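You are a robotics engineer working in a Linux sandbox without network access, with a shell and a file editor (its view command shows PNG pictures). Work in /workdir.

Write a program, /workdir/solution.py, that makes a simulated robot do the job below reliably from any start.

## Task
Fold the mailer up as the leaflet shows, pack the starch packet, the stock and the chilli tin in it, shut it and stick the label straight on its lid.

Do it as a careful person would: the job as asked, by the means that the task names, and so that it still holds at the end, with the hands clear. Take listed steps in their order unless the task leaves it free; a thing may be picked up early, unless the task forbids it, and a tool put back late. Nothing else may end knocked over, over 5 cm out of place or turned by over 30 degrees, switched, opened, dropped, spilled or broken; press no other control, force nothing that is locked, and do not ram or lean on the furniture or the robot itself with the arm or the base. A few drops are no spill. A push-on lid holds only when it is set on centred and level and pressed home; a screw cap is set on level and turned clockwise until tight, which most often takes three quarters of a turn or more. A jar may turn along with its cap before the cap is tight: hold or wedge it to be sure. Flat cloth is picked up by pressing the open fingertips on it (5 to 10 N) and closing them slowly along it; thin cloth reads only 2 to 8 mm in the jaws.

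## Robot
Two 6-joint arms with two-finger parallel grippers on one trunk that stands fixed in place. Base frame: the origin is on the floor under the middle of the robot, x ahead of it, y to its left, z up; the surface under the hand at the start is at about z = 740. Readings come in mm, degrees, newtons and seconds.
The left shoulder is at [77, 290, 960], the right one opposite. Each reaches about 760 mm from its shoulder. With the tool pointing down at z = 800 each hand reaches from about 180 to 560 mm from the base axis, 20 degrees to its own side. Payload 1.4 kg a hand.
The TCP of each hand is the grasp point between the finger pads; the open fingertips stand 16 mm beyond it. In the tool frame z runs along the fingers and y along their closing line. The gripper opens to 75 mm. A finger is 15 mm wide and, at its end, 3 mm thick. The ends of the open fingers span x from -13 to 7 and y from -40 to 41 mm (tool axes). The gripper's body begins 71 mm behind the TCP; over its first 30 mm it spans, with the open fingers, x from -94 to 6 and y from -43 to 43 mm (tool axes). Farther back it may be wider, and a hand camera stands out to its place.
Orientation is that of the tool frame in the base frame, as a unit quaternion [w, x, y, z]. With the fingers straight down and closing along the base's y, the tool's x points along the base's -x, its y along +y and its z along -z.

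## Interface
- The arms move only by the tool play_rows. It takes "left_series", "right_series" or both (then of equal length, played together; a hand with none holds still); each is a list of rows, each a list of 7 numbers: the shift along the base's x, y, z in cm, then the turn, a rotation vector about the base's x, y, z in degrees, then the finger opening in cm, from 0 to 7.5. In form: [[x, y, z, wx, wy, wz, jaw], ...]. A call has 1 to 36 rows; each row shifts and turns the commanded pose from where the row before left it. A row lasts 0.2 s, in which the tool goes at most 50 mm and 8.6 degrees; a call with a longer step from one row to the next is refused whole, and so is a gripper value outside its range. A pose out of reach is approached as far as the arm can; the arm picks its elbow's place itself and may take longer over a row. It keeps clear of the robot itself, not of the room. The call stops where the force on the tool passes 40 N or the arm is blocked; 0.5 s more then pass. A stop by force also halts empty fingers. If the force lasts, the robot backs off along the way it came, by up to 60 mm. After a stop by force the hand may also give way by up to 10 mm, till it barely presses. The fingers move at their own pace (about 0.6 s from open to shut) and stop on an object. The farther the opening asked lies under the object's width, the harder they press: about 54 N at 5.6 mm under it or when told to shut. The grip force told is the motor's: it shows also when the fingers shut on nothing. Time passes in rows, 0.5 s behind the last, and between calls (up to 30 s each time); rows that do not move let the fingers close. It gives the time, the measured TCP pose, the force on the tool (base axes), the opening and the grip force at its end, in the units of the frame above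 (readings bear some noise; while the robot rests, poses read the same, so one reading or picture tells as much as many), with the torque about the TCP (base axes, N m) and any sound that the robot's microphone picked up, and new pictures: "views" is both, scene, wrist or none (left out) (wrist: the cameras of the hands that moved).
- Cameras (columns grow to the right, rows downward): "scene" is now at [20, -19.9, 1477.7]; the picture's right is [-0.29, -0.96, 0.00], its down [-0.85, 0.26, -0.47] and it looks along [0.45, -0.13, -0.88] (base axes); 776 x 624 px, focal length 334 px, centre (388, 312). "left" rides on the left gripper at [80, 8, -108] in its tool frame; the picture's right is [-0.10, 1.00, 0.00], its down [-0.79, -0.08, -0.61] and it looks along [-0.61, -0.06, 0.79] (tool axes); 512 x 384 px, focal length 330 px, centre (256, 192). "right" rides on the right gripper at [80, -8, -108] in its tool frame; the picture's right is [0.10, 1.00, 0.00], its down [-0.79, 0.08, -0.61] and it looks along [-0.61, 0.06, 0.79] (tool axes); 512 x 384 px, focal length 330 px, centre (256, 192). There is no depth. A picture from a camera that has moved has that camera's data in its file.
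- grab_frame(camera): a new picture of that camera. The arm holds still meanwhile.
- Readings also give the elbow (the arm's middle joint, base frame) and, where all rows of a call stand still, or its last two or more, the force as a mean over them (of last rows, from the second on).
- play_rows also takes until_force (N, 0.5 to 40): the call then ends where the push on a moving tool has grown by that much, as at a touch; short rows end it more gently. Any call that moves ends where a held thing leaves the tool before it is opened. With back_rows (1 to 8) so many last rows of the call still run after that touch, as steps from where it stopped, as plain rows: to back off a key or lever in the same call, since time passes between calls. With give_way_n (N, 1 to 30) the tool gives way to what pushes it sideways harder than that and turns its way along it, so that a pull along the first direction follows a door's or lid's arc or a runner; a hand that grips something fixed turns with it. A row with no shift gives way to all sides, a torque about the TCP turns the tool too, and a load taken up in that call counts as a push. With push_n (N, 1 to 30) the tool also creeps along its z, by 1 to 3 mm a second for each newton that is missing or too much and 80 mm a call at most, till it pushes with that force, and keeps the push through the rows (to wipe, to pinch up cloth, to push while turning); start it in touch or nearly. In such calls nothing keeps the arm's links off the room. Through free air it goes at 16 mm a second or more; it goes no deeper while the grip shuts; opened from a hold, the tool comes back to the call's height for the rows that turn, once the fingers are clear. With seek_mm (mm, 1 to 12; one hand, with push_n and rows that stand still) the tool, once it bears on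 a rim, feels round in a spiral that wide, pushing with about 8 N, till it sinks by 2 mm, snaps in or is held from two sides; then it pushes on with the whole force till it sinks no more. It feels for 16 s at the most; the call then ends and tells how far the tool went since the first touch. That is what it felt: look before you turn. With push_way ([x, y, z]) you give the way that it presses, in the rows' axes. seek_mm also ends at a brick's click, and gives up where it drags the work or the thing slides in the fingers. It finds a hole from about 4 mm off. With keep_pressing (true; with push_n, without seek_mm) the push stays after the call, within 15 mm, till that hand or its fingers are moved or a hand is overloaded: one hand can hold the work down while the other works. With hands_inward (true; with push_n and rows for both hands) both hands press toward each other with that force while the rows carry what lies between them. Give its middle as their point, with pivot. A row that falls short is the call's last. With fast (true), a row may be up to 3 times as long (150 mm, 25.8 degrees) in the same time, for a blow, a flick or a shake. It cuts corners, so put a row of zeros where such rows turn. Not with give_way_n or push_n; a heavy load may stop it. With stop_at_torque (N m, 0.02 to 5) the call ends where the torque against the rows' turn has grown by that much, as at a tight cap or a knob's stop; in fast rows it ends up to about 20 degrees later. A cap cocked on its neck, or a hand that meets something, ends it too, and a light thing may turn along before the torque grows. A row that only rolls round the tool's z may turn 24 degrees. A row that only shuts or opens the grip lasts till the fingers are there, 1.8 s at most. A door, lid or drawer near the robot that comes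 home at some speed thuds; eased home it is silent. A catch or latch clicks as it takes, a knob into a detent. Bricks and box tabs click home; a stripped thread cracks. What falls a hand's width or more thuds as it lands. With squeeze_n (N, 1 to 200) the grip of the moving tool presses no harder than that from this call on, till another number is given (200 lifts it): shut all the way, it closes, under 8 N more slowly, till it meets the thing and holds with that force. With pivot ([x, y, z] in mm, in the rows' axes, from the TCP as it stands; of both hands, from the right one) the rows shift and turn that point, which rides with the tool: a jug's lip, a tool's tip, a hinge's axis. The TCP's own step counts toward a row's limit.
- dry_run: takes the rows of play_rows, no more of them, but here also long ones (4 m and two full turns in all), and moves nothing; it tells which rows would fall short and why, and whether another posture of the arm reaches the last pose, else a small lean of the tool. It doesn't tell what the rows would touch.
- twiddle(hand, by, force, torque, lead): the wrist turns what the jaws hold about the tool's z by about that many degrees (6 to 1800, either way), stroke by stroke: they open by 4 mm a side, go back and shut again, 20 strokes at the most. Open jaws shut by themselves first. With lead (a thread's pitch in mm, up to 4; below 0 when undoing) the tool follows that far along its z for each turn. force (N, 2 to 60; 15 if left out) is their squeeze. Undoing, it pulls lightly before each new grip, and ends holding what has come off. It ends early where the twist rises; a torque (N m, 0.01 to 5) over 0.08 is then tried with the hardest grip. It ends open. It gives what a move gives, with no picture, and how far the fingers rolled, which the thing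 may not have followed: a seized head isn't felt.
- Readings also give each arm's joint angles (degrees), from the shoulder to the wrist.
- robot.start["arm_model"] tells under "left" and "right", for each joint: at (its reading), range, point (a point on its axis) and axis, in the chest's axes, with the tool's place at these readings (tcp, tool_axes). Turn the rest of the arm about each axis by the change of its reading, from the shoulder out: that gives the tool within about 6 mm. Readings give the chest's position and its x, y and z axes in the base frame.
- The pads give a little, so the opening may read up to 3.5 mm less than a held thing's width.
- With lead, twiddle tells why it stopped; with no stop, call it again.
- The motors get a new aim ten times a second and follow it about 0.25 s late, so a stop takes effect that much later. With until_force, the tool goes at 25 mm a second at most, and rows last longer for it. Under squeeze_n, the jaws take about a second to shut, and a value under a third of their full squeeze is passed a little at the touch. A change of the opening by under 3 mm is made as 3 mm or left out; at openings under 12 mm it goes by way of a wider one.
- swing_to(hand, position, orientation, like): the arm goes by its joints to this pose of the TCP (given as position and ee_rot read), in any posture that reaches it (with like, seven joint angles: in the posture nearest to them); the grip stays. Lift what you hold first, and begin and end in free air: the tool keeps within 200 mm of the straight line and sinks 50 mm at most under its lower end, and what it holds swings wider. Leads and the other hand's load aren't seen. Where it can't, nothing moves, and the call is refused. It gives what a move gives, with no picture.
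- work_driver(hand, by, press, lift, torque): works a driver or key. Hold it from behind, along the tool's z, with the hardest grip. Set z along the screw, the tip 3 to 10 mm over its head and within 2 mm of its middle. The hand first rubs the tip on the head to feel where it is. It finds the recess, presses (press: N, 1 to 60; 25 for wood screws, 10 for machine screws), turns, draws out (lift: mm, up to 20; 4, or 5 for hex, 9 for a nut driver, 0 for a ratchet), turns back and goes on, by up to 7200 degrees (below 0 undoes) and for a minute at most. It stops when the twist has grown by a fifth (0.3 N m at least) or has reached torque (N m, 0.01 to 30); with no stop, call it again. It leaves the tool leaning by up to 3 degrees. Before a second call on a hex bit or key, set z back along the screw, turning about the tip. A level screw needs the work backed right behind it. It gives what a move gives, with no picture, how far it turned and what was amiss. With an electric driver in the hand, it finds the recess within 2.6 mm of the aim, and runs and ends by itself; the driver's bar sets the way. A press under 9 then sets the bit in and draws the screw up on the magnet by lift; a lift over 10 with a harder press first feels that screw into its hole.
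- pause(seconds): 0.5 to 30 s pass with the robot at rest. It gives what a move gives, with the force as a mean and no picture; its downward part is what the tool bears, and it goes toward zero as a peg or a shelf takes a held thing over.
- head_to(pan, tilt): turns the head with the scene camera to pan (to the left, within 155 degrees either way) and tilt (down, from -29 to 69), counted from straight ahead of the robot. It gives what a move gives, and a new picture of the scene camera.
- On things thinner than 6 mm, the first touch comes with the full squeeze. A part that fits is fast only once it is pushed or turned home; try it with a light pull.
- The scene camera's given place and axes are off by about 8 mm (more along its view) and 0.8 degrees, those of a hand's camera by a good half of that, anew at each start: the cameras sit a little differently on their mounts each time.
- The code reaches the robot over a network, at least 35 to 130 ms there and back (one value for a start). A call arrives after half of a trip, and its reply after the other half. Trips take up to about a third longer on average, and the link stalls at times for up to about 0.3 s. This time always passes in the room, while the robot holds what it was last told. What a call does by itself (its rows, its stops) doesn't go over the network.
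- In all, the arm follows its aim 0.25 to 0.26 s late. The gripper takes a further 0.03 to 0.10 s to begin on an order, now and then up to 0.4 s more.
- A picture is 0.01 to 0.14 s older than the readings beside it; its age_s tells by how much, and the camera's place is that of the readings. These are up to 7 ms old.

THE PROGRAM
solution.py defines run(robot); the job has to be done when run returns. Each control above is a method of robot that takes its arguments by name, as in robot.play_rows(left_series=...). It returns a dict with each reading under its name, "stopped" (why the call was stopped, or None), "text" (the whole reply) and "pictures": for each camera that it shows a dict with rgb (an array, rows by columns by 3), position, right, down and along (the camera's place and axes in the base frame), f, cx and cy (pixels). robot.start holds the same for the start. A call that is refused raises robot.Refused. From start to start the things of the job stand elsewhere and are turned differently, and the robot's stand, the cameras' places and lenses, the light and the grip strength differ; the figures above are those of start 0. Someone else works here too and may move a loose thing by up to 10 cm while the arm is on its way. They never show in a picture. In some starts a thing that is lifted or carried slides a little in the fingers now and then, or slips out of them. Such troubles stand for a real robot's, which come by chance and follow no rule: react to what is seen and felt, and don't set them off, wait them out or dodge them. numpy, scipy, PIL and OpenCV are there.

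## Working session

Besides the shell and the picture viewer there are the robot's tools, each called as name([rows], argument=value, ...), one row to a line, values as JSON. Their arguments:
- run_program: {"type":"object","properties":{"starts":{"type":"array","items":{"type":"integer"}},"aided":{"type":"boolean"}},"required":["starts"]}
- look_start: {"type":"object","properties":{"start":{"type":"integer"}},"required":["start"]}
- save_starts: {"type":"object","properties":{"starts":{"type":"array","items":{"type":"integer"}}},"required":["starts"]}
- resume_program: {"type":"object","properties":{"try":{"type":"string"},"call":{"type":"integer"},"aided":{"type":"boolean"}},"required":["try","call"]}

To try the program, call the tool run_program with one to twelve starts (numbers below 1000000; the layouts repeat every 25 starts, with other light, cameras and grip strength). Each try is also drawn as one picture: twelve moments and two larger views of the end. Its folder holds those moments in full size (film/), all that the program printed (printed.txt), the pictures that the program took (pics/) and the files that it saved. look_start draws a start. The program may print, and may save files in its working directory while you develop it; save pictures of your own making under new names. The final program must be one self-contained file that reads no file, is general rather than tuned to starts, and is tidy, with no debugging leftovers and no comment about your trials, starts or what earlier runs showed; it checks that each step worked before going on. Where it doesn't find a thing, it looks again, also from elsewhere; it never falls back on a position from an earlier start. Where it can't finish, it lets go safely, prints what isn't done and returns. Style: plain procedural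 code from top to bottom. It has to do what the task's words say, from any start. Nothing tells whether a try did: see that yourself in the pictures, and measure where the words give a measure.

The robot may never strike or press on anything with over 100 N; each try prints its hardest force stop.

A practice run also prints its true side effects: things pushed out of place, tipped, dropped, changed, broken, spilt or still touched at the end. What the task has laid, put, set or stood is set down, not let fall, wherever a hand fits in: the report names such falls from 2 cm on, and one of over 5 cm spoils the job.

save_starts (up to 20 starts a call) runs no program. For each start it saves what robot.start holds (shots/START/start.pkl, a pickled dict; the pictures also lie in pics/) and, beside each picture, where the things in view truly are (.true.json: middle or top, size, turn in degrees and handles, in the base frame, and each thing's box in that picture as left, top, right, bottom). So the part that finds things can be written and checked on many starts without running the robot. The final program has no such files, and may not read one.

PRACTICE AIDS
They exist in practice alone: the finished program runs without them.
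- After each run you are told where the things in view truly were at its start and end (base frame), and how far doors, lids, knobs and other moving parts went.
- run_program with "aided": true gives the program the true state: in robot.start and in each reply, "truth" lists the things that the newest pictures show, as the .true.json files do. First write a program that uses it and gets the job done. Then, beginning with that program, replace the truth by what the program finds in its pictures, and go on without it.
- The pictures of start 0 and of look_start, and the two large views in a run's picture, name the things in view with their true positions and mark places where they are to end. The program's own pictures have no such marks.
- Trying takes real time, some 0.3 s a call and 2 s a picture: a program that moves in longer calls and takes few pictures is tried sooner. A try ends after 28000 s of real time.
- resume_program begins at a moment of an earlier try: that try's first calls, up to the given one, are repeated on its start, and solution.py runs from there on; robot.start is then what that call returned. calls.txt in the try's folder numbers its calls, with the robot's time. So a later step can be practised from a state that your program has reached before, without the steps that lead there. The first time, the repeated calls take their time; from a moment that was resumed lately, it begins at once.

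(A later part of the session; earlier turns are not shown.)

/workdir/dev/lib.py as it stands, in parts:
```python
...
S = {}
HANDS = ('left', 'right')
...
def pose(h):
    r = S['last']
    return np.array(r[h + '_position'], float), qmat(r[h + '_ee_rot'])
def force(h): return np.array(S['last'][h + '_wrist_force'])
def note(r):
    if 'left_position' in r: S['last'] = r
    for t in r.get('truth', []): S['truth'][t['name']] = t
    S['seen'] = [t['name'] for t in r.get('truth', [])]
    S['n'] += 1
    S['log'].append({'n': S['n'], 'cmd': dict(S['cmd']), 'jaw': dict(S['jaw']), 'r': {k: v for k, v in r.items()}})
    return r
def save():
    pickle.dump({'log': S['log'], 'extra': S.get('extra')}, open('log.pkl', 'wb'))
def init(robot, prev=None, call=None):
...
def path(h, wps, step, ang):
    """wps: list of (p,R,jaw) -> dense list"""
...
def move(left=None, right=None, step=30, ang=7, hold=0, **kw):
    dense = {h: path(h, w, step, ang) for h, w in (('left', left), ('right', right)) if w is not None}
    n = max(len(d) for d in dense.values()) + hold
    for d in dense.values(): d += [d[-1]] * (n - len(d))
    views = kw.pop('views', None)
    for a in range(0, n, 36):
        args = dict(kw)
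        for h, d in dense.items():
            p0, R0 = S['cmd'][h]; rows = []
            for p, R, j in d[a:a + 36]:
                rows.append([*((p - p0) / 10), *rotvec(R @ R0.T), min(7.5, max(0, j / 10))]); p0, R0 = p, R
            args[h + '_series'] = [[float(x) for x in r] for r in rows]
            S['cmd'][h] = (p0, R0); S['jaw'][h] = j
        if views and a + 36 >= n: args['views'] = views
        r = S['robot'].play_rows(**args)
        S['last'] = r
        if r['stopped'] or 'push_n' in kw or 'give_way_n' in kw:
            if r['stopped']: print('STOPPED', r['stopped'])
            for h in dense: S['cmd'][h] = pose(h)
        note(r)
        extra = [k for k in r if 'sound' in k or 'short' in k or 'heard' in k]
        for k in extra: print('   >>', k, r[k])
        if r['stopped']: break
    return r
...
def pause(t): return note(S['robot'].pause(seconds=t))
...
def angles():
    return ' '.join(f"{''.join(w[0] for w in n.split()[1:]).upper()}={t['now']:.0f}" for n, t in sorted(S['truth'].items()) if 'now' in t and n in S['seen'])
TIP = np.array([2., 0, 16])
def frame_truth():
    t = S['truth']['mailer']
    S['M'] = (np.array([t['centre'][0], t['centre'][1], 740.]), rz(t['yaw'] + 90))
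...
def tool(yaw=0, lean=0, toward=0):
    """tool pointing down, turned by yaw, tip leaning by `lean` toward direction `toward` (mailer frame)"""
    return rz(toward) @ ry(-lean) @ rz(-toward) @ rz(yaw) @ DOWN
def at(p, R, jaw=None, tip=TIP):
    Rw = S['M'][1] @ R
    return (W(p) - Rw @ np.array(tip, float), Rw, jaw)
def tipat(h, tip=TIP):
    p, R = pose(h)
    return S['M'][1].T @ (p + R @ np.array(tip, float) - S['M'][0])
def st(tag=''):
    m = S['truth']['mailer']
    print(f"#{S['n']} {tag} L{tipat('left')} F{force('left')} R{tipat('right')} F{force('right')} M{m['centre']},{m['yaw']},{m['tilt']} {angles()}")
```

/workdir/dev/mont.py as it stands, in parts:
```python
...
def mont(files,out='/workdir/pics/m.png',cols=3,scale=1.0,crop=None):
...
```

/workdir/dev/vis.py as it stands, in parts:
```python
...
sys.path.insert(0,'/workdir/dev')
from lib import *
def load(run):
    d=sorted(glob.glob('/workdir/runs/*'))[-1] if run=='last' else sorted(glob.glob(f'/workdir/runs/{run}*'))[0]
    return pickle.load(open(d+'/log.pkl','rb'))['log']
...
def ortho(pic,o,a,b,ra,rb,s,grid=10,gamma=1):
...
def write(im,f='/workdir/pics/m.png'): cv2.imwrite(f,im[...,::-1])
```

View /workdir/pics/m.png

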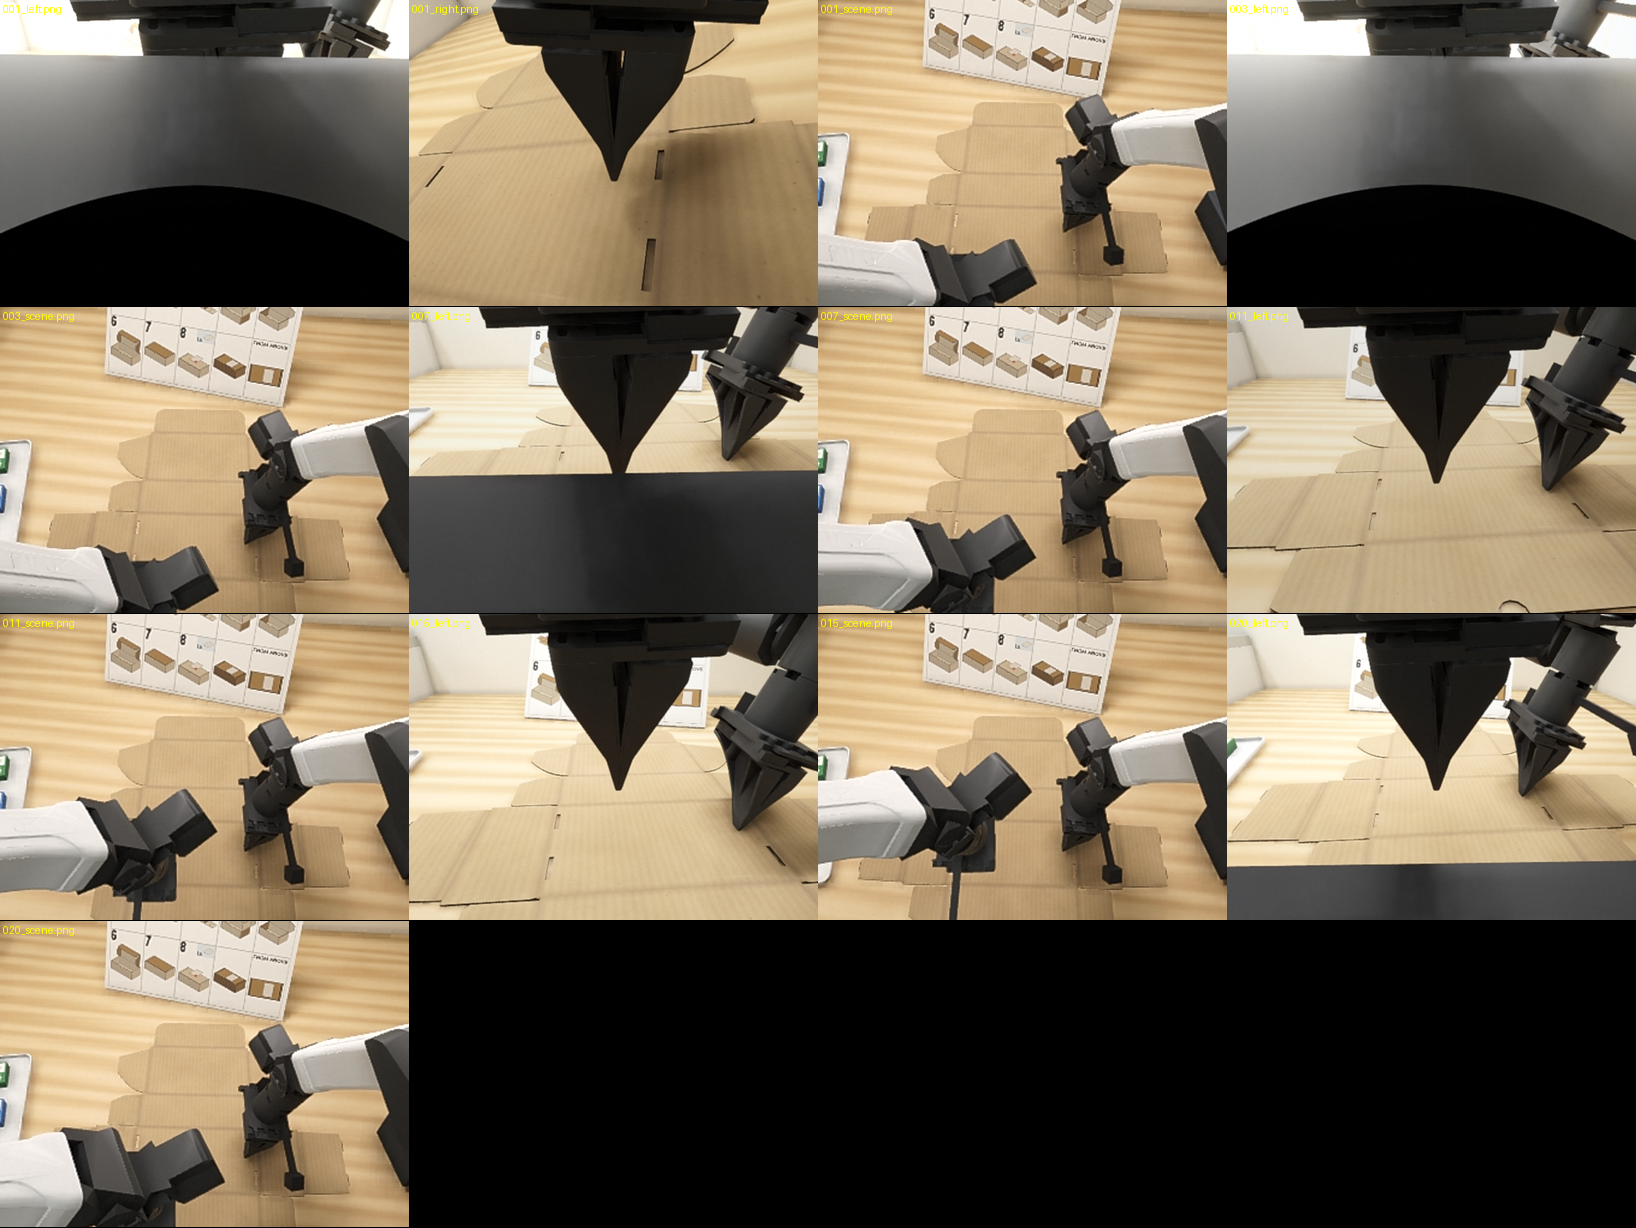

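```bash
cd /workdir; python3 - <<'E'
import sys; sys.path.insert(0,'dev')
from vis import *
L=load('005')
for e in L[:4]:
    r=e['r']; print(e['n'],{k:v for k,v in r.items() if k not in('truth','pictures','text') and not k.startswith(('right','chest','head'))})
p=L[0]['r']['pictures']['left']; print(p['position'])
# plate corners by triangulating across starts (base frame const)
import pickle
from PIL import Image
ims=[]
for z in (840,870,893):
  row=[]
  for s in (1,3):
    d=pickle.load(open(f'shots/{s}/start.pkl','rb'))
    row.append(ortho(d['pictures']['scene'],[0,0,z],[0,-1,0],[-1,0,0],(-500,500),(-300,200),0.7,grid=50))
  ims.append(np.hstack(row))
write(np.vstack(ims))
E
```

```text
1 {'stopped': None, 'time': 3.2, 'left_position': [213.7, 83.2, 802.6], 'left_ee_rot': [0.208, -0.022, 0.978, 0.002], 'left_wrist_force': [1.1, 1.6, 0.7], 'left_ft_torque': [0.0, 0.04, -0.02], 'left_width': 0.0, 'left_finger_force': 38.9, 'left_joint angles': [59.8, 7.8, 0.0, 140.4, 19.8, 111.0, 60.2], 'left_elbow': [87.9, 252.1, 1222.0], 'left hand out of reach, approached as far as the arm can': "row 13 (row 13: the arm would meet the robot's body; short by 7.0 mm and 1.0 degrees)", "left joints allow a turn about the tool's z of": [30.0, -20.0]}
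2 {'stopped': None, 'time': 4.6, 'left_position': [213.7, 83.3, 802.6], 'left_ee_rot': [0.208, -0.022, 0.978, 0.002], 'left_wrist_force': [-0.2, -0.2, 0.9], 'left_ft_torque': [0.02, -0.01, -0.07], 'left_width': 0.0, 'left_finger_force': 39.6, 'left_joint angles': [59.8, 7.8, 0.0, 140.5, 19.8, 111.0, 60.2], 'left_elbow': [87.9, 252.1, 1222.0]}
3 {'stopped': None, 'time': 5.4, 'left_position': [213.7, 83.3, 802.6], 'left_ee_rot': [0.208, -0.022, 0.978, 0.002], 'left_wrist_force': [0.4, 1.3, 0.9], 'left_ft_torque': [0.03, 0.01, -0.07], 'left_width': 0.0, 'left_finger_force': 38.8, 'left_joint angles': [59.8, 7.8, 0.0, 140.5, 19.8, 111.0, 60.2], 'left_elbow': [87.9, 252.1, 1222.0], 'left hand out of reach, approached as far as the arm can': "row 1 (row 1: the arm would meet the robot's body; short by 10.0 mm and 0.0 degrees)", "left joints allow a turn about the tool's z of": [30.0, -20.0]}
4 {'stopped': None, 'time': 7.0, 'left_position': [233.9, 88.3, 801.4], 'left_ee_rot': [0.21, -0.025, 0.977, 0.009], 'left_wrist_force': [-1.8, 1.2, 0.3], 'left_ft_torque': [0.04, 0.0, 0.05], 'left_width': 0.0, 'left_finger_force': 39.4, 'left_joint angles': [55.7, 9.4, 0.0, 139.0, 18.8, 110.7, 56.2], 'left_elbow': [96.1, 247.8, 1220.1], "left joints allow a turn about the tool's z of": [90.0, -60.0]}
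[ 95.7  85.7 868.5]
```

View /workdir/pics/m.png

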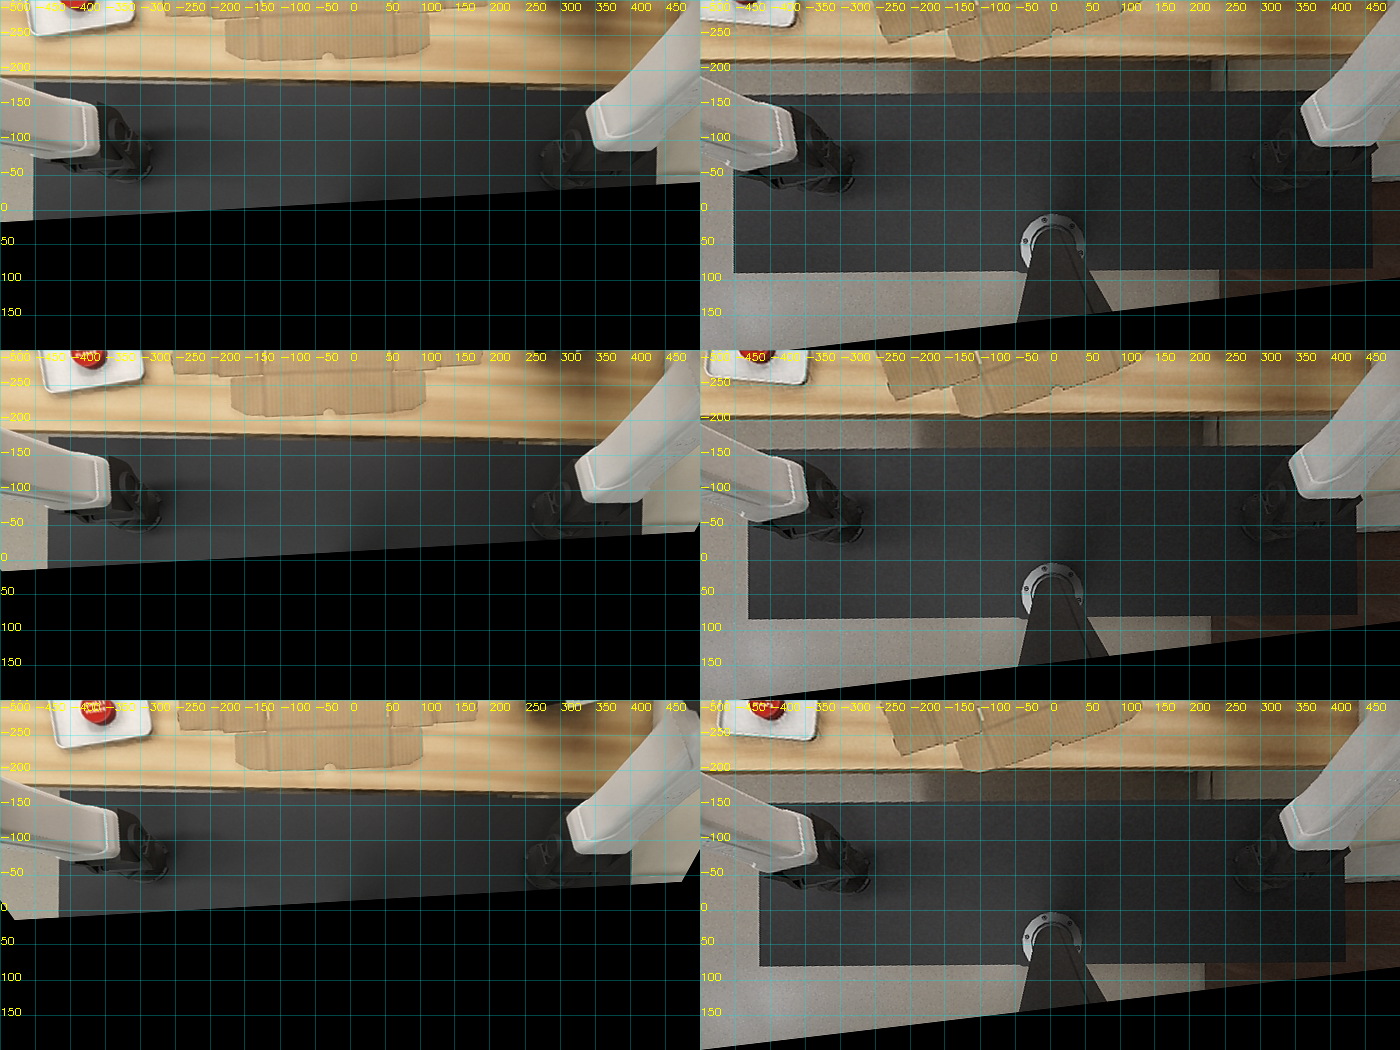

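```bash
cd /workdir; python3 - <<'E'
s=open('dev/lib.py').read()
s=s.replace("S = {}\n","S = {}\nimport builtins\ndef print(*a):\n    with open('dbg.txt','a') as f: builtins.print(*a,file=f)\n",1)
s=s.replace("""        note(r)
        extra = [k for k in r if 'sound' in k or 'short' in k or 'heard' in k]
""","""        for h in dense:
            if any(k.startswith(h + ' hand out of') for k in r): S['cmd'][h] = pose(h)
        note(r)
        extra = [k for k in r if k not in ('stopped','text','time','truth','pictures') and not k.startswith(('left_','right_','chest','head')) and 'joints allow' not in k]
""")
s=s.replace("""for n, t in sorted(S['truth'].items()) if 'now' in t and n in S['seen'])""","""for n, t in sorted(S['truth'].items()) if 'now' in t and n in S['seen'] and abs(t['now'])>0.6)""")
s=s.replace("F{force('left')}","F{force('left').round().astype(int)}").replace("F{force('right')}","F{force('right').round().astype(int)}").replace("M{m['centre']},{m['yaw']},{m['tilt']}","M{np.array(m['centre'],int)}{m['yaw']:.0f},{m['tilt']}").replace("L{tipat('left')}","L{tipat('left').round().astype(int)}").replace("R{tipat('right')}","R{tipat('right').round().astype(int)}")
open('dev/lib.py','w').write(s)
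s=open('dev/vis.py').read()
s=s.replace("from lib import *","from lib import *\nfrom builtins import print")
open('dev/vis.py','w').write(s)
E
cat > dev/out.sh <<'E'
#!/bin/bash
cd /workdir; d=runs/$(ls runs | tail -1); cut -c1-${W:-200} $d/dbg.txt | tail -${N:-70}; grep -A12 Traceback $d/printed.txt
[ -n "$1" ] && python3 dev/mont.py last "$@"
exit 0
E
chmod +x dev/out.sh
cat > solution.py <<'E'
import sys; sys.path.insert(0,'/workdir/dev')
from lib import *
def run(robot):
    init(robot)
    try: main(robot)
    finally: save()
def main(robot):
    frame_truth()
    RR=tool(0,20,90); RL=tool(-90,0,0)
    move(left=[at([-60,200,150],tool(),0),at([-146,70,30],RL,0)], right=[at([0,-250,160],tool(),0),at([0,-90,100],RR),at([0,-90,20],RR)],views='both'); st()
    move(right=[at([0,-90,-18],RR)],step=10); st()
    move(left=[at([-146,70,-8],RL)],step=10,views='both'); st()
    move(left=[at([-122,70,-6],RL)],step=5); st()
    for a in range(5,125,8):
        r=62
        move(left=[at([-61.5-r*np.cos(np.radians(a)),70,r*np.sin(np.radians(a))],RL)],step=5,views='both' if a in(21,53,85) else None); st(f'a={a}')
    move(left=[at([-140,70,80],RL)],step=10,views='both'); st()
    pause(5); st()
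    pause(10); st()
E
```

```text
(no output)
```

run_program(starts=[1], aided=true)

```text
start 1: the program ran to its end; ended at 43 s after 22 calls; force stops 1, the hardest at 40 N; side effects: kit box is still touched; picture: runs/006_start1/film.png
truly, at the start (base frame, mm): mailer middle [367.0, 38.0, 741.0], turned -87.0 degrees; starch packet middle [416.0, 452.0, 754.0], turned -77.0 degrees; mailer inside top [371.0, 38.0, 743.0], turned -87.0 degrees; stock middle [504.0, 468.0, 754.0], turned -77.0 degrees; chilli tin middle [327.0, 436.0, 754.0], turned -80.0 degrees; label middle [372.0, -374.0, 815.0], turned -75.0 degrees; label feeder middle [406.0, -364.0, 777.0], turned -75.0 degrees; mailer right inner wall middle [378.0, -191.0, 741.0], turned to 0.0 degrees (shut 90.0, open 0.0); mailer right wall top middle [376.0, -151.0, 741.0], turned to 0.0 degrees (shut 90.0, open 0.0); mailer right outer wall middle [374.0, -112.0, 741.0], turned to 0.0 degrees (shut 90.0, open 0.0); mailer right back ear middle [470.0, -94.0, 741.0], turned to 0.0 degrees (shut 90.0, open 0.0); mailer right front ear middle [277.0, -104.0, 741.0], turned to -0.0 degrees (shut 90.0, open 0.0); mailer left inner wall middle [356.0, 267.0, 741.0], turned to 0.0 degrees (shut 90.0, open 0.0); mailer left wall top middle [357.0, 228.0, 741.0], turned to 0.0 degrees (shut 90.0, open 0.0); mailer left outer wall middle [359.0, 188.0, 741.0], turned to 0.0 degrees (shut 90.0, open 0.0); mailer left front ear middle [264.0, 171.0, 741.0], turned to -0.0 degrees (shut 90.0, open 0.0)
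truly, at the end (base frame, mm): mailer middle [368.0, 38.0, 741.0], turned -87.0 degrees; mailer inside top [372.0, 38.0, 743.0], turned -87.0 degrees; stock middle [504.0, 468.0, 754.0], turned -77.0 degrees; mailer right outer wall middle [375.0, -112.0, 741.0], turned to 0.0 degrees (shut 90.0, open 0.0); mailer right wall top middle [377.0, -151.0, 741.0], turned to -0.0 degrees (shut 90.0, open 0.0); mailer right back ear middle [471.0, -95.0, 742.0], turned to 0.0 degrees (shut 90.0, open 0.0); mailer right front ear middle [278.0, -104.0, 742.0], turned to 0.0 degrees (shut 90.0, open 0.0); mailer front wall middle [270.0, 34.0, 742.0], turned to 0.1 degrees (shut 90.0, open 0.0); mailer left front ear middle [264.0, 171.0, 742.0], turned to -0.0 degrees (shut 90.0, open 0.0); mailer back wall middle [466.0, 43.0, 741.0], turned to -0.0 degrees (shut 90.0, open 0.0); mailer right inner wall middle [378.0, -191.0, 741.0], turned to -0.0 degrees (shut 90.0, open 0.0); mailer left outer wall middle [360.0, 188.0, 741.0], turned to -0.0 degrees (shut 90.0, open 0.0); mailer right lid wing middle [568.0, -82.0, 741.0], turned to 0.0 degrees (shut 90.0, open 0.0); mailer lid middle [562.0, 48.0, 741.0], turned to -0.0 degrees (shut 90.0, open 0.0); mailer left back ear middle [458.0, 180.0, 741.0], turned to -0.0 degrees (shut 90.0, open 0.0); mailer left lid wing middle [556.0, 177.0, 742.0], turned to 0.0 degrees (shut 90.0, open 0.0)
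truly, parts that move: mailer right inner wall turns from 90 (shut) to 0 (open) degrees: 0 at the start, 0 to 0 on the way, -0 at the end; mailer right wall top turns from 90 (shut) to 0 (open) degrees: 0 at the start, 0 to 0 on the way, -0 at the end; mailer right outer wall turns from 90 (shut) to 0 (open) degrees: 0 at the start, 0 to 0 on the way, 0 at the end; mailer right back ear turns from 90 (shut) to 0 (open) degrees: 0 at the start, 0 to 0 on the way, 0 at the end; mailer right front ear turns from 90 (shut) to 0 (open) degrees: -0 at the start, -0 to -0 on the way, 0 at the end; mailer left inner wall turns from 90 (shut) to 0 (open) degrees: 0 at the start, 0 to 0 on the way, 0 at the end; mailer left wall top turns from 90 (shut) to 0 (open) degrees: 0 at the start, 0 to 0 on the way, -0 at the end; mailer left outer wall turns from 90 (shut) to 0 (open) degrees: 0 at the start, 0 to 0 on the way, -0 at the end
```

```bash
cd /workdir; dev/out.sh left -c 3 -s 0.8
```

```text
   >> left hand out of reach, approached as far as the arm can row 17 (row 17: the arm would meet the robot's body; short by 6.0 mm and 3.0 degrees)
#1  L[-134   82   47] F[2 1 1] R[  4 -91  25] F[1 0 1] M[367  38 741]-87,0 
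#2  L[-135   82   47] F[1 0 1] R[  3 -90   4] F[-1 -3  9] M[367  38 741]-87,0 
STOPPED stopped in row 6 (left hand): the force on the tool passed its limit at 40 N (the readings are from after the stop); the commanded pose is now the measured one
   >> stops so far 1, the hardest at 40 N
   >> stopped in row 6 (left hand) the force on the tool passed its limit at 40 N (the readings are from after the stop); the commanded pose is now the measured one
#3  L[-145   73    2] F[ 0 -1  0] R[  1 -91   5] F[0 0 0] M[367  38 741]-87,0 
   >> stops so far 1, the hardest at 40 N
#4  L[-141   74    1] F[-6  1  9] R[  1 -91   5] F[1 1 0] M[367  38 741]-87,0 
   >> stops so far 1, the hardest at 40 N
#5 a=5 L[-131   75    2] F[ 0 -2 -2] R[  1 -91   5] F[0 0 1] M[367  38 741]-87,0 
   >> stops so far 1, the hardest at 40 N
#6 a=13 L[-127   72   10] F[ 0  0 -1] R[  2 -91   5] F[-1 -1  0] M[368  38 741]-87,0 
   >> stops so far 1, the hardest at 40 N
#7 a=21 L[-124   71   18] F[-2  1  0] R[  2 -91   5] F[1 0 0] M[368  38 741]-87,0 
   >> stops so far 1, the hardest at 40 N
#8 a=29 L[-121   72   26] F[-1  2 -1] R[  2 -91   5] F[1 0 0] M[368  38 741]-87,0 
   >> stops so far 1, the hardest at 40 N
#9 a=37 L[-116   71   33] F[ 0  0 -2] R[  2 -91   5] F[0 0 0] M[368  38 741]-87,0 
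   >> stops so far 1, the hardest at 40 N
#10 a=45 L[-111   71   39] F[-1  0 -1] R[  2 -91   5] F[1 0 1] M[368  38 741]-87,0 
   >> stops so far 1, the hardest at 40 N
#11 a=53 L[-104   72   44] F[0 0 0] R[  2 -91   5] F[0 0 1] M[368  38 741]-87,0 
   >> stops so far 1, the hardest at 40 N
#12 a=61 L[-96  71  50] F[-2  2 -1] R[  2 -91   5] F[1 0 0] M[368  38 741]-87,0 
   >> stops so far 1, the hardest at 40 N
#13 a=69 L[-87  70  55] F[-1  1  0] R[  2 -91   5] F[ 0 -1  1] M[368  38 741]-87,0 
   >> stops so far 1, the hardest at 40 N
#14 a=77 L[-78  69  60] F[-3  1  0] R[  2 -91   5] F[0 1 0] M[368  38 741]-87,0 
   >> stops so far 1, the hardest at 40 N
#15 a=85 L[-69  69  62] F[-3  2  0] R[  2 -91   5] F[1 0 2] M[368  38 741]-87,0 
   >> stops so far 1, the hardest at 40 N
#16 a=93 L[-61  69  62] F[-3  1  0] R[  2 -90   5] F[-1  0  1] M[368  38 741]-87,0 
   >> stops so far 1, the hardest at 40 N
#17 a=101 L[-52  69  62] F[-2  2  0] R[  2 -90   5] F[ 1 -1  0] M[368  38 741]-87,0 
   >> stops so far 1, the hardest at 40 N
#18 a=109 L[-44  69  60] F[-3  1  1] R[  2 -90   5] F[0 0 1] M[368  38 741]-87,0 
   >> stops so far 1, the hardest at 40 N
#19 a=117 L[-35  69  57] F[-3  2  1] R[  2 -90   5] F[-1 -1  1] M[368  38 741]-87,0 
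   >> stops so far 1, the hardest at 40 N
#20  L[-139   68   78] F[ 3 -2  0] R[  2 -90   5] F[1 1 0] M[368  38 741]-87,0 
#21  L[-139   68   78] F[ 1 -2  0] R[  2 -90   5] F[ 0 -1  2] M[368  38 741]-87,0 
#22  L[-139   68   78] F[ 2 -2 -2] R[  2 -90   5] F[ 0 -1  2] M[368  38 741]-87,0 
/workdir/runs/006_start1 6
```

View /workdir/pics/m.png

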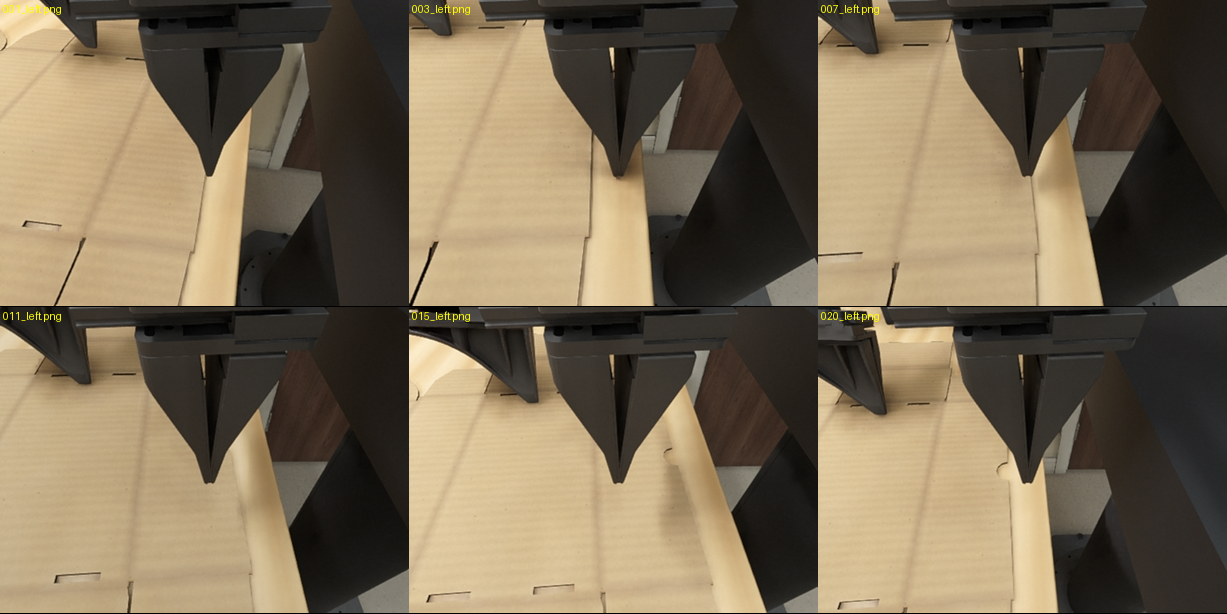

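```bash
cd /workdir; python3 - <<'E'
s=open('dev/lib.py').read()
s=s.replace("""            for h in dense: S['cmd'][h] = pose(h)
        for h""","""            for h in (HANDS if r['stopped'] else dense): S['cmd'][h] = pose(h)
        for h""")
s=s.replace("and 'joints allow' not in k]","and 'joints allow' not in k and not k.startswith('stop')]")
open('dev/lib.py','w').write(s)
E
cat > solution.py <<'E'
import sys; sys.path.insert(0,'/workdir/dev')
from lib import *
def run(robot):
    init(robot)
    try: main(robot)
    finally: save()
def main(robot):
    frame_truth()
    RR=tool(0,20,90); RL=tool(-80,0,0)
    move(left=[at([-40,200,150],tool(),0),at([-144,70,12],RL,0)], right=[at([0,-200,160],tool(),0),at([0,-90,100],RR),at([0,-90,12],RR)],views='both'); st()
    move(right=[at([0,-90,-18],RR)],left=[at([-144,70,-6],RL)],step=3,views='both'); st()
    move(left=[at([-144,70,-3],RL),at([-120,70,-3],RL)],step=3,views='wrist'); st()
    for a in range(5,125,8):
        r=59
        move(left=[at([-61.5-r*np.cos(np.radians(a)),70,r*np.sin(np.radians(a))],RL)],step=4,views='wrist' if a in(21,53,85) else None); st(f'a={a}')
    move(left=[at([-140,70,80],RL)],step=10,views='both'); st()
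    pause(5); st()
    pause(10); st()
E
```

```text
(no output)
```

run_program(starts=[2], aided=true)

```text
start 2: the program ran to its end; ended at 45 s after 21 calls; force stops 0; side effects: kit box is still touched; picture: runs/007_start2/film.png
truly, at the start (base frame, mm): mailer middle [405.0, -50.0, 741.0], turned -97.0 degrees; starch packet middle [488.0, 336.0, 754.0], turned -97.0 degrees; mailer inside top [409.0, -51.0, 743.0], turned -97.0 degrees; stock middle [575.0, 320.0, 754.0], turned -97.0 degrees; chilli tin middle [398.0, 352.0, 754.0], turned -100.0 degrees; label middle [483.0, -454.0, 815.0], turned -75.0 degrees; mailer front wall middle [308.0, -38.0, 741.0], turned to 0.0 degrees (shut 90.0, open 0.0); mailer right front ear middle [292.0, -174.0, 741.0], turned to -0.0 degrees (shut 90.0, open 0.0); mailer left inner wall middle [434.0, 177.0, 741.0], turned to 0.0 degrees (shut 90.0, open 0.0); mailer left front ear middle [327.0, 99.0, 741.0], turned to -0.0 degrees (shut 90.0, open 0.0); mailer left wall top middle [429.0, 138.0, 741.0], turned to 0.0 degrees (shut 90.0, open 0.0); mailer left outer wall middle [424.0, 99.0, 741.0], turned to 0.0 degrees (shut 90.0, open 0.0); mailer right outer wall middle [386.0, -199.0, 741.0], turned to 0.0 degrees (shut 90.0, open 0.0); white goods tray middle [485.0, 337.0, 747.0], turned -100.0 degrees; mailer right wall top middle [381.0, -239.0, 741.0], turned to 0.0 degrees (shut 90.0, open 0.0); mailer back wall middle [502.0, -63.0, 741.0], turned to -0.0 degrees (shut 90.0, open 0.0)
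truly, at the end (base frame, mm): mailer middle [410.0, -48.0, 741.0], turned -100.0 degrees; mailer inside top [414.0, -49.0, 743.0], turned -100.0 degrees; mailer right outer wall middle [385.0, -196.0, 741.0], turned to 0.0 degrees (shut 90.0, open 0.0); mailer right wall top middle [379.0, -235.0, 742.0], turned to -0.0 degrees (shut 90.0, open 0.0); mailer right back ear middle [483.0, -200.0, 741.0], turned to 0.0 degrees (shut 90.0, open 0.0); mailer right front ear middle [292.0, -168.0, 742.0], turned to 0.0 degrees (shut 90.0, open 0.0); mailer front wall middle [314.0, -32.0, 742.0], turned to 0.1 degrees (shut 90.0, open 0.0); mailer left front ear middle [338.0, 104.0, 742.0], turned to -0.0 degrees (shut 90.0, open 0.0); mailer right inner wall middle [372.0, -274.0, 742.0], turned to -0.0 degrees (shut 90.0, open 0.0); mailer back wall middle [507.0, -64.0, 741.0], turned to 0.0 degrees (shut 90.0, open 0.0); mailer left outer wall middle [435.0, 100.0, 741.0], turned to -0.0 degrees (shut 90.0, open 0.0); mailer right lid wing middle [581.0, -208.0, 742.0], turned to 0.0 degrees (shut 90.0, open 0.0); mailer lid middle [602.0, -80.0, 742.0], turned to -0.0 degrees (shut 90.0, open 0.0); mailer left inner wall middle [448.0, 178.0, 741.0], turned to -0.0 degrees (shut 90.0, open 0.0); mailer left back ear middle [528.0, 72.0, 742.0], turned to -0.0 degrees (shut 90.0, open 0.0); mailer left lid wing middle [623.0, 47.0, 742.0], turned to -0.0 degrees (shut 90.0, open 0.0)
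truly, parts that move: mailer front wall turns from 90 (shut) to 0 (open) degrees: 0 at the start, 0 to 0.1 on the way, 0.1 at the end; mailer right front ear turns from 90 (shut) to 0 (open) degrees: -0 at the start, -0 to -0 on the way, 0 at the end; mailer left inner wall turns from 90 (shut) to 0 (open) degrees: 0 at the start, 0 to 0 on the way, -0 at the end; mailer left front ear turns from 90 (shut) to 0 (open) degrees: -0 at the start, -0 to -0 on the way, -0 at the end; mailer left wall top turns from 90 (shut) to 0 (open) degrees: 0 at the start, 0 to 0 on the way, 0 at the end; mailer left outer wall turns from 90 (shut) to 0 (open) degrees: 0 at the start, 0 to 0 on the way, -0 at the end; mailer right outer wall turns from 90 (shut) to 0 (open) degrees: 0 at the start, 0 to 0 on the way, 0 at the end; mailer right wall top turns from 90 (shut) to 0 (open) degrees: 0 at the start, 0 to 0 on the way, -0 at the end
```

```bash
cd /workdir; dev/out.sh left -c 4 -s 0.7
```

```text
#1  L[-143   69   15] F[-2  3  2] R[  4 -94  15] F[-2  0  2] M[405 -50 741]-97,0 
#2  L[-143   69    1] F[-1  0  3] R[  3 -92   3] F[-2 -3 12] M[405 -50 741]-97,0 
#3  L[-135   74    2] F[-4  4  2] R[  4 -91   3] F[-2 -4 11] M[408 -49 741]-99,0 
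#4 a=5 L[-135   75    3] F[-3  1 -1] R[  4 -91   3] F[-2 -3 12] M[408 -49 741]-99,0 
#5 a=13 L[-131   75    6] F[-1 -1 -1] R[  4 -90   3] F[-2 -4 10] M[410 -49 741]-99,0 
#6 a=21 L[-122   70   14] F[-1  0 -2] R[  4 -90   2] F[-2 -3 11] M[410 -49 741]-99,0 
#7 a=29 L[-118   70   22] F[ 0  0 -1] R[  4 -90   2] F[-2 -3 10] M[410 -49 741]-99,0 
#8 a=37 L[-114   71   29] F[-1  1 -2] R[  4 -90   2] F[-3 -4 11] M[410 -49 741]-99,0 
#9 a=45 L[-108   72   35] F[-1  0 -2] R[  4 -90   2] F[-2 -4 12] M[410 -49 741]-99,0 
#10 a=53 L[-101   71   42] F[ 1 -1 -3] R[  4 -90   2] F[-2 -4 11] M[410 -49 741]-99,0 
#11 a=61 L[-93  69  50] F[-1  2  0] R[  4 -90   2] F[-2 -5 11] M[410 -49 741]-99,0 
#12 a=69 L[-85  68  57] F[-2  3  0] R[  4 -90   2] F[-1 -3 11] M[410 -49 741]-99,0 
#13 a=77 L[-76  69  60] F[-3  2  1] R[  4 -90   2] F[-2 -3 11] M[410 -49 741]-99,0 
#14 a=85 L[-68  68  62] F[-2  2  0] R[  4 -90   2] F[-2 -3 11] M[410 -48 741]-99,0 
#15 a=93 L[-59  68  62] F[-3  2  0] R[  4 -90   2] F[-1 -3 12] M[410 -48 741]-99,0 
#16 a=101 L[-50  67  60] F[-2  1  0] R[  4 -90   2] F[-1 -4 11] M[410 -48 741]-99,0 
#17 a=109 L[-45  68  58] F[-4  2  0] R[  4 -90   2] F[-1 -4 12] M[410 -48 741]-99,0 
#18 a=117 L[-37  68  56] F[-3  3  1] R[  4 -90   2] F[-2 -4 11] M[410 -48 741]-99,0 
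#19  L[-140   70   77] F[ 2 -2  0] R[  4 -90   2] F[-2 -4 11] M[410 -48 741]-99,0 
#20  L[-141   71   77] F[ 2 -2 -1] R[  4 -90   2] F[-2 -4 12] M[410 -48 741]-99,0 
#21  L[-141   71   77] F[ 1 -2  0] R[  4 -90   2] F[-2 -4 12] M[410 -48 741]-100,0 
/workdir/runs/007_start2 7
```

View /workdir/pics/m.png

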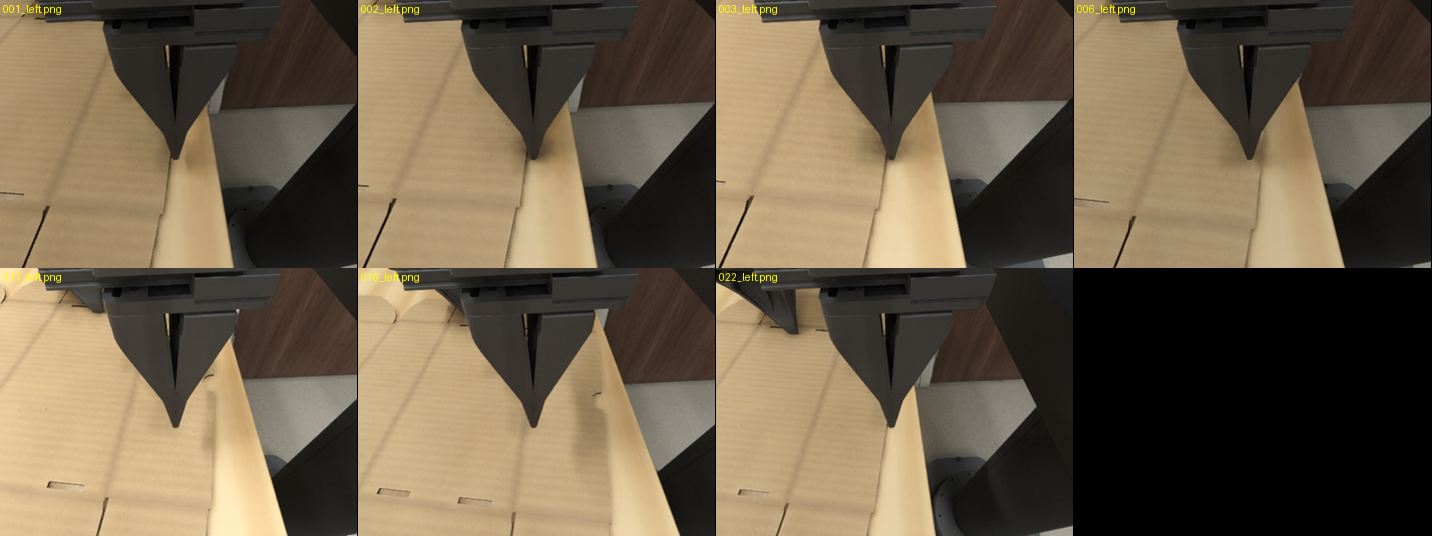

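```bash
cd /workdir; cat > solution.py <<'E'
import sys; sys.path.insert(0,'/workdir/dev')
from lib import *
def run(robot):
    init(robot)
    try: main(robot)
    finally: save()
def main(robot):
    frame_truth()
    RR=tool(0,0,90)
    move(left=[at([0,280,150],tool(),0)], right=[at([0,-200,160],tool(),75),at([0,-20,100],RR),at([0,-20,12],RR)],views='both'); st()
    move(right=[at([0,-20,-35],RR)],step=3); st()
    for name,RL,jaw,tip in (('closed30',tool(0,30,-90),0,TIP),('open45',tool(0,45,-90),40,[2,20,16])):
        frame_truth()
        A=lambda p: at(p,RL,jaw,tip)
        move(left=[A([0,276,60]),A([0,276,12])]); st(name)
        move(left=[A([0,276,-6])],step=3,views='both'); st(); print(tipat('left',tip))
        move(left=[A([0,276,-3]),A([0,245,-3])],step=3,views='wrist'); st(); print(tipat('left',tip))
        for z in range(2,45,6):
            move(left=[A([0,245-z*0.1,z])],step=3,views='wrist' if z in(14,32) else None); st(f'z={z}'); print(tipat('left',tip))
        move(left=[A([0,290,45])],step=10,views='both'); st()
E
```

```text
(no output)
```

run_program(starts=[2], aided=true)

```text
start 2: the program ran to its end; ended at 42 s after 26 calls; force stops 0; side effects: kit box is still touched; picture: runs/008_start2/film.png
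truly, at the start (base frame, mm): mailer middle [405.0, -50.0, 741.0], turned -97.0 degrees; starch packet middle [488.0, 336.0, 754.0], turned -97.0 degrees; mailer inside top [409.0, -51.0, 743.0], turned -97.0 degrees; stock middle [575.0, 320.0, 754.0], turned -97.0 degrees; chilli tin middle [398.0, 352.0, 754.0], turned -100.0 degrees; label middle [483.0, -454.0, 815.0], turned -75.0 degrees; mailer front wall middle [308.0, -38.0, 741.0], turned to 0.0 degrees (shut 90.0, open 0.0); mailer right front ear middle [292.0, -174.0, 741.0], turned to -0.0 degrees (shut 90.0, open 0.0); mailer left inner wall middle [434.0, 177.0, 741.0], turned to 0.0 degrees (shut 90.0, open 0.0); mailer left front ear middle [327.0, 99.0, 741.0], turned to -0.0 degrees (shut 90.0, open 0.0); mailer left wall top middle [429.0, 138.0, 741.0], turned to 0.0 degrees (shut 90.0, open 0.0); mailer left outer wall middle [424.0, 99.0, 741.0], turned to 0.0 degrees (shut 90.0, open 0.0); mailer right outer wall middle [386.0, -199.0, 741.0], turned to 0.0 degrees (shut 90.0, open 0.0); white goods tray middle [485.0, 337.0, 747.0], turned -100.0 degrees; mailer right wall top middle [381.0, -239.0, 741.0], turned to 0.0 degrees (shut 90.0, open 0.0); mailer back wall middle [502.0, -63.0, 741.0], turned to -0.0 degrees (shut 90.0, open 0.0)
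truly, at the end (base frame, mm): mailer middle [405.0, -50.0, 741.0], turned -97.0 degrees; starch packet middle [488.0, 336.0, 754.0], turned -97.0 degrees; mailer inside top [409.0, -51.0, 743.0], turned -97.0 degrees; stock middle [575.0, 320.0, 754.0], turned -97.0 degrees; chilli tin middle [398.0, 352.0, 754.0], turned -100.0 degrees; label middle [483.0, -454.0, 815.0], turned -75.0 degrees; mailer left inner wall middle [434.0, 177.0, 742.0], turned to 0.4 degrees (shut 90.0, open 0.0); mailer back wall middle [502.0, -63.0, 741.0], turned to 0.0 degrees (shut 90.0, open 0.0); mailer front wall middle [308.0, -38.0, 741.0], turned to 0.0 degrees (shut 90.0, open 0.0); mailer left wall top middle [429.0, 138.0, 742.0], turned to 0.3 degrees (shut 90.0, open 0.0); white goods tray middle [485.0, 337.0, 747.0], turned -100.0 degrees; mailer right outer wall middle [386.0, -199.0, 741.0], turned to 0.0 degrees (shut 90.0, open 0.0); mailer right back ear middle [483.0, -199.0, 741.0], turned to 0.0 degrees (shut 90.0, open 0.0); mailer left outer wall middle [424.0, 99.0, 742.0], turned to 0.1 degrees (shut 90.0, open 0.0); mailer right front ear middle [292.0, -174.0, 742.0], turned to 0.0 degrees (shut 90.0, open 0.0); mailer right wall top middle [381.0, -239.0, 742.0], turned to -0.0 degrees (shut 90.0, open 0.0)
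truly, parts that move: mailer front wall turns from 90 (shut) to 0 (open) degrees: 0 at the start, 0 to 0 on the way, 0 at the end; mailer right front ear turns from 90 (shut) to 0 (open) degrees: -0 at the start, -0 to -0 on the way, 0 at the end; mailer left inner wall turns from 90 (shut) to 0 (open) degrees: 0 at the start, 0 to 4.8 on the way, 0.4 at the end; mailer left front ear turns from 90 (shut) to 0 (open) degrees: -0 at the start, -0 to -0 on the way, 0 at the end; mailer left wall top turns from 90 (shut) to 0 (open) degrees: 0 at the start, 0 to 5.1 on the way, 0.3 at the end; mailer left outer wall turns from 90 (shut) to 0 (open) degrees: 0 at the start, 0 to 5.2 on the way, 0.1 at the end; mailer right outer wall turns from 90 (shut) to 0 (open) degrees: 0 at the start, 0 to 0 on the way, 0 at the end; mailer right wall top turns from 90 (shut) to 0 (open) degrees: 0 at the start, 0 to 0 on the way, -0 at the end
```

```bash
cd /workdir; dev/out.sh left -c 5 -s 0.6 -r 1:
```

```text
#1  L[ -3 278 153] F[-4  1 -1] R[  2 -20  17] F[0 1 1] M[405 -50 741]-97,0 
#2  L[ -2 278 153] F[-4  0  0] R[  2 -19   3] F[-3 -3 15] M[405 -50 741]-97,0 
#3 closed30 L[  4 276  16] F[1 0 1] R[  2 -19   3] F[-4 -3 15] M[405 -50 741]-97,0 
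#4  L[  3 276   2] F[0 0 3] R[  2 -19   3] F[-4 -1 15] M[405 -50 741]-97,0 
[  3.2 275.9   1.7]
#5  L[  6 262   2] F[3 6 4] R[  2 -19   3] F[-3 -2 16] M[405 -50 741]-97,0 
[  5.6 261.6   2. ]
#6 z=2 L[  5 262   2] F[2 4 2] R[  2 -19   3] F[-3 -3 15] M[405 -50 741]-97,0 
[  5.2 261.6   2.4]
#7 z=8 L[  5 261   3] F[ 4  4 -1] R[  2 -19   3] F[-3 -2 16] M[405 -50 741]-97,0 
[  4.8 261.3   2.6]
#8 z=14 L[  5 262   4] F[ 4  5 -2] R[  2 -19   3] F[-3 -3 16] M[405 -50 741]-97,0 
[  4.7 261.5   4.1]
#9 z=20 L[ -1 245  12] F[ 3  0 -1] R[  2 -19   3] F[-3 -2 16] M[405 -50 741]-97,0 
[ -1.3 245.   12.1]
#10 z=26 L[ -3 245  18] F[ 0  0 -2] R[  2 -19   3] F[-3 -2 15] M[405 -50 741]-97,0 
[ -3.  244.8  18. ]
#11 z=32 L[ -3 245  23] F[ 0  0 -2] R[  2 -19   3] F[-3 -1 17] M[405 -50 741]-97,0 
[ -3.3 244.7  23.2]
#12 z=38 L[ -3 244  30] F[ 2  1 -1] R[  2 -19   3] F[-3 -2 15] M[405 -50 741]-97,0 
[ -2.9 243.6  30. ]
#13 z=44 L[ -3 243  36] F[ 2  0 -2] R[  2 -19   3] F[-3 -2 15] M[405 -50 741]-97,0 
[ -3.  243.4  36.1]
#14  L[  2 290  47] F[-3  0  1] R[  2 -19   3] F[-3 -3 16] M[405 -50 741]-97,0 
#15 open45 L[  3 265  28] F[ 1 -1  0] R[  2 -19   3] F[-3 -2 16] M[405 -50 741]-97,0 
#16  L[  4 264  17] F[0 1 3] R[  2 -19   3] F[-2 -2 16] M[405 -50 741]-97,0 
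[  4.3 277.9   3.4]
#17  L[  9 246  17] F[3 6 3] R[  2 -19   3] F[-2 -2 15] M[405 -50 741]-97,0 
[  8.5 260.4   3.6]
#18 z=2 L[  6 246  18] F[4 6 2] R[  2 -19   3] F[-2 -2 16] M[405 -50 741]-97,0 
[  6.2 260.2   4.2]
#19 z=8 L[  6 246  18] F[ 5  6 -1] R[  2 -19   3] F[-2 -2 15] M[405 -50 741]-97,0 
[  5.7 260.2   4.7]
#20 z=14 L[  4 245  20] F[5 6 0] R[  2 -19   3] F[-2 -2 15] M[405 -50 741]-97,0 
[  4.1 259.5   6.8]
#21 z=20 L[  4 244  22] F[ 2  5 -2] R[  2 -19   3] F[-2 -2 16] M[405 -50 741]-97,0 
[  3.9 259.2   8.7]
#22 z=26 L[  4 244  29] F[ 2  4 -2] R[  2 -19   3] F[-3 -3 16] M[405 -50 741]-97,0 LIW=2 LOW=2 LWT=2
[  4.  258.8  15.4]
#23 z=32 L[  4 243  34] F[ 2  5 -2] R[  2 -19   3] F[-2 -2 16] M[405 -50 741]-97,0 LIW=3 LOW=2 LWT=3
[  4.  258.2  20.9]
#24 z=38 L[  4 242  39] F[ 1  4 -1] R[  2 -19   3] F[-2 -3 15] M[405 -50 741]-97,0 LIW=4 LOW=3 LWT=4
[  4.  257.2  25.6]
#25 z=44 L[  4 241  47] F[ 1  3 -1] R[  2 -19   3] F[-2 -1 15] M[405 -50 741]-97,0 LIW=5 LOW=5 LWT=5
[  4.1 256.3  33.1]
#26  L[  1 277  60] F[-2 -1  0] R[  2 -19   3] F[-2 -2 15] M[405 -50 741]-97,0 
/workdir/runs/008_start2 10
```

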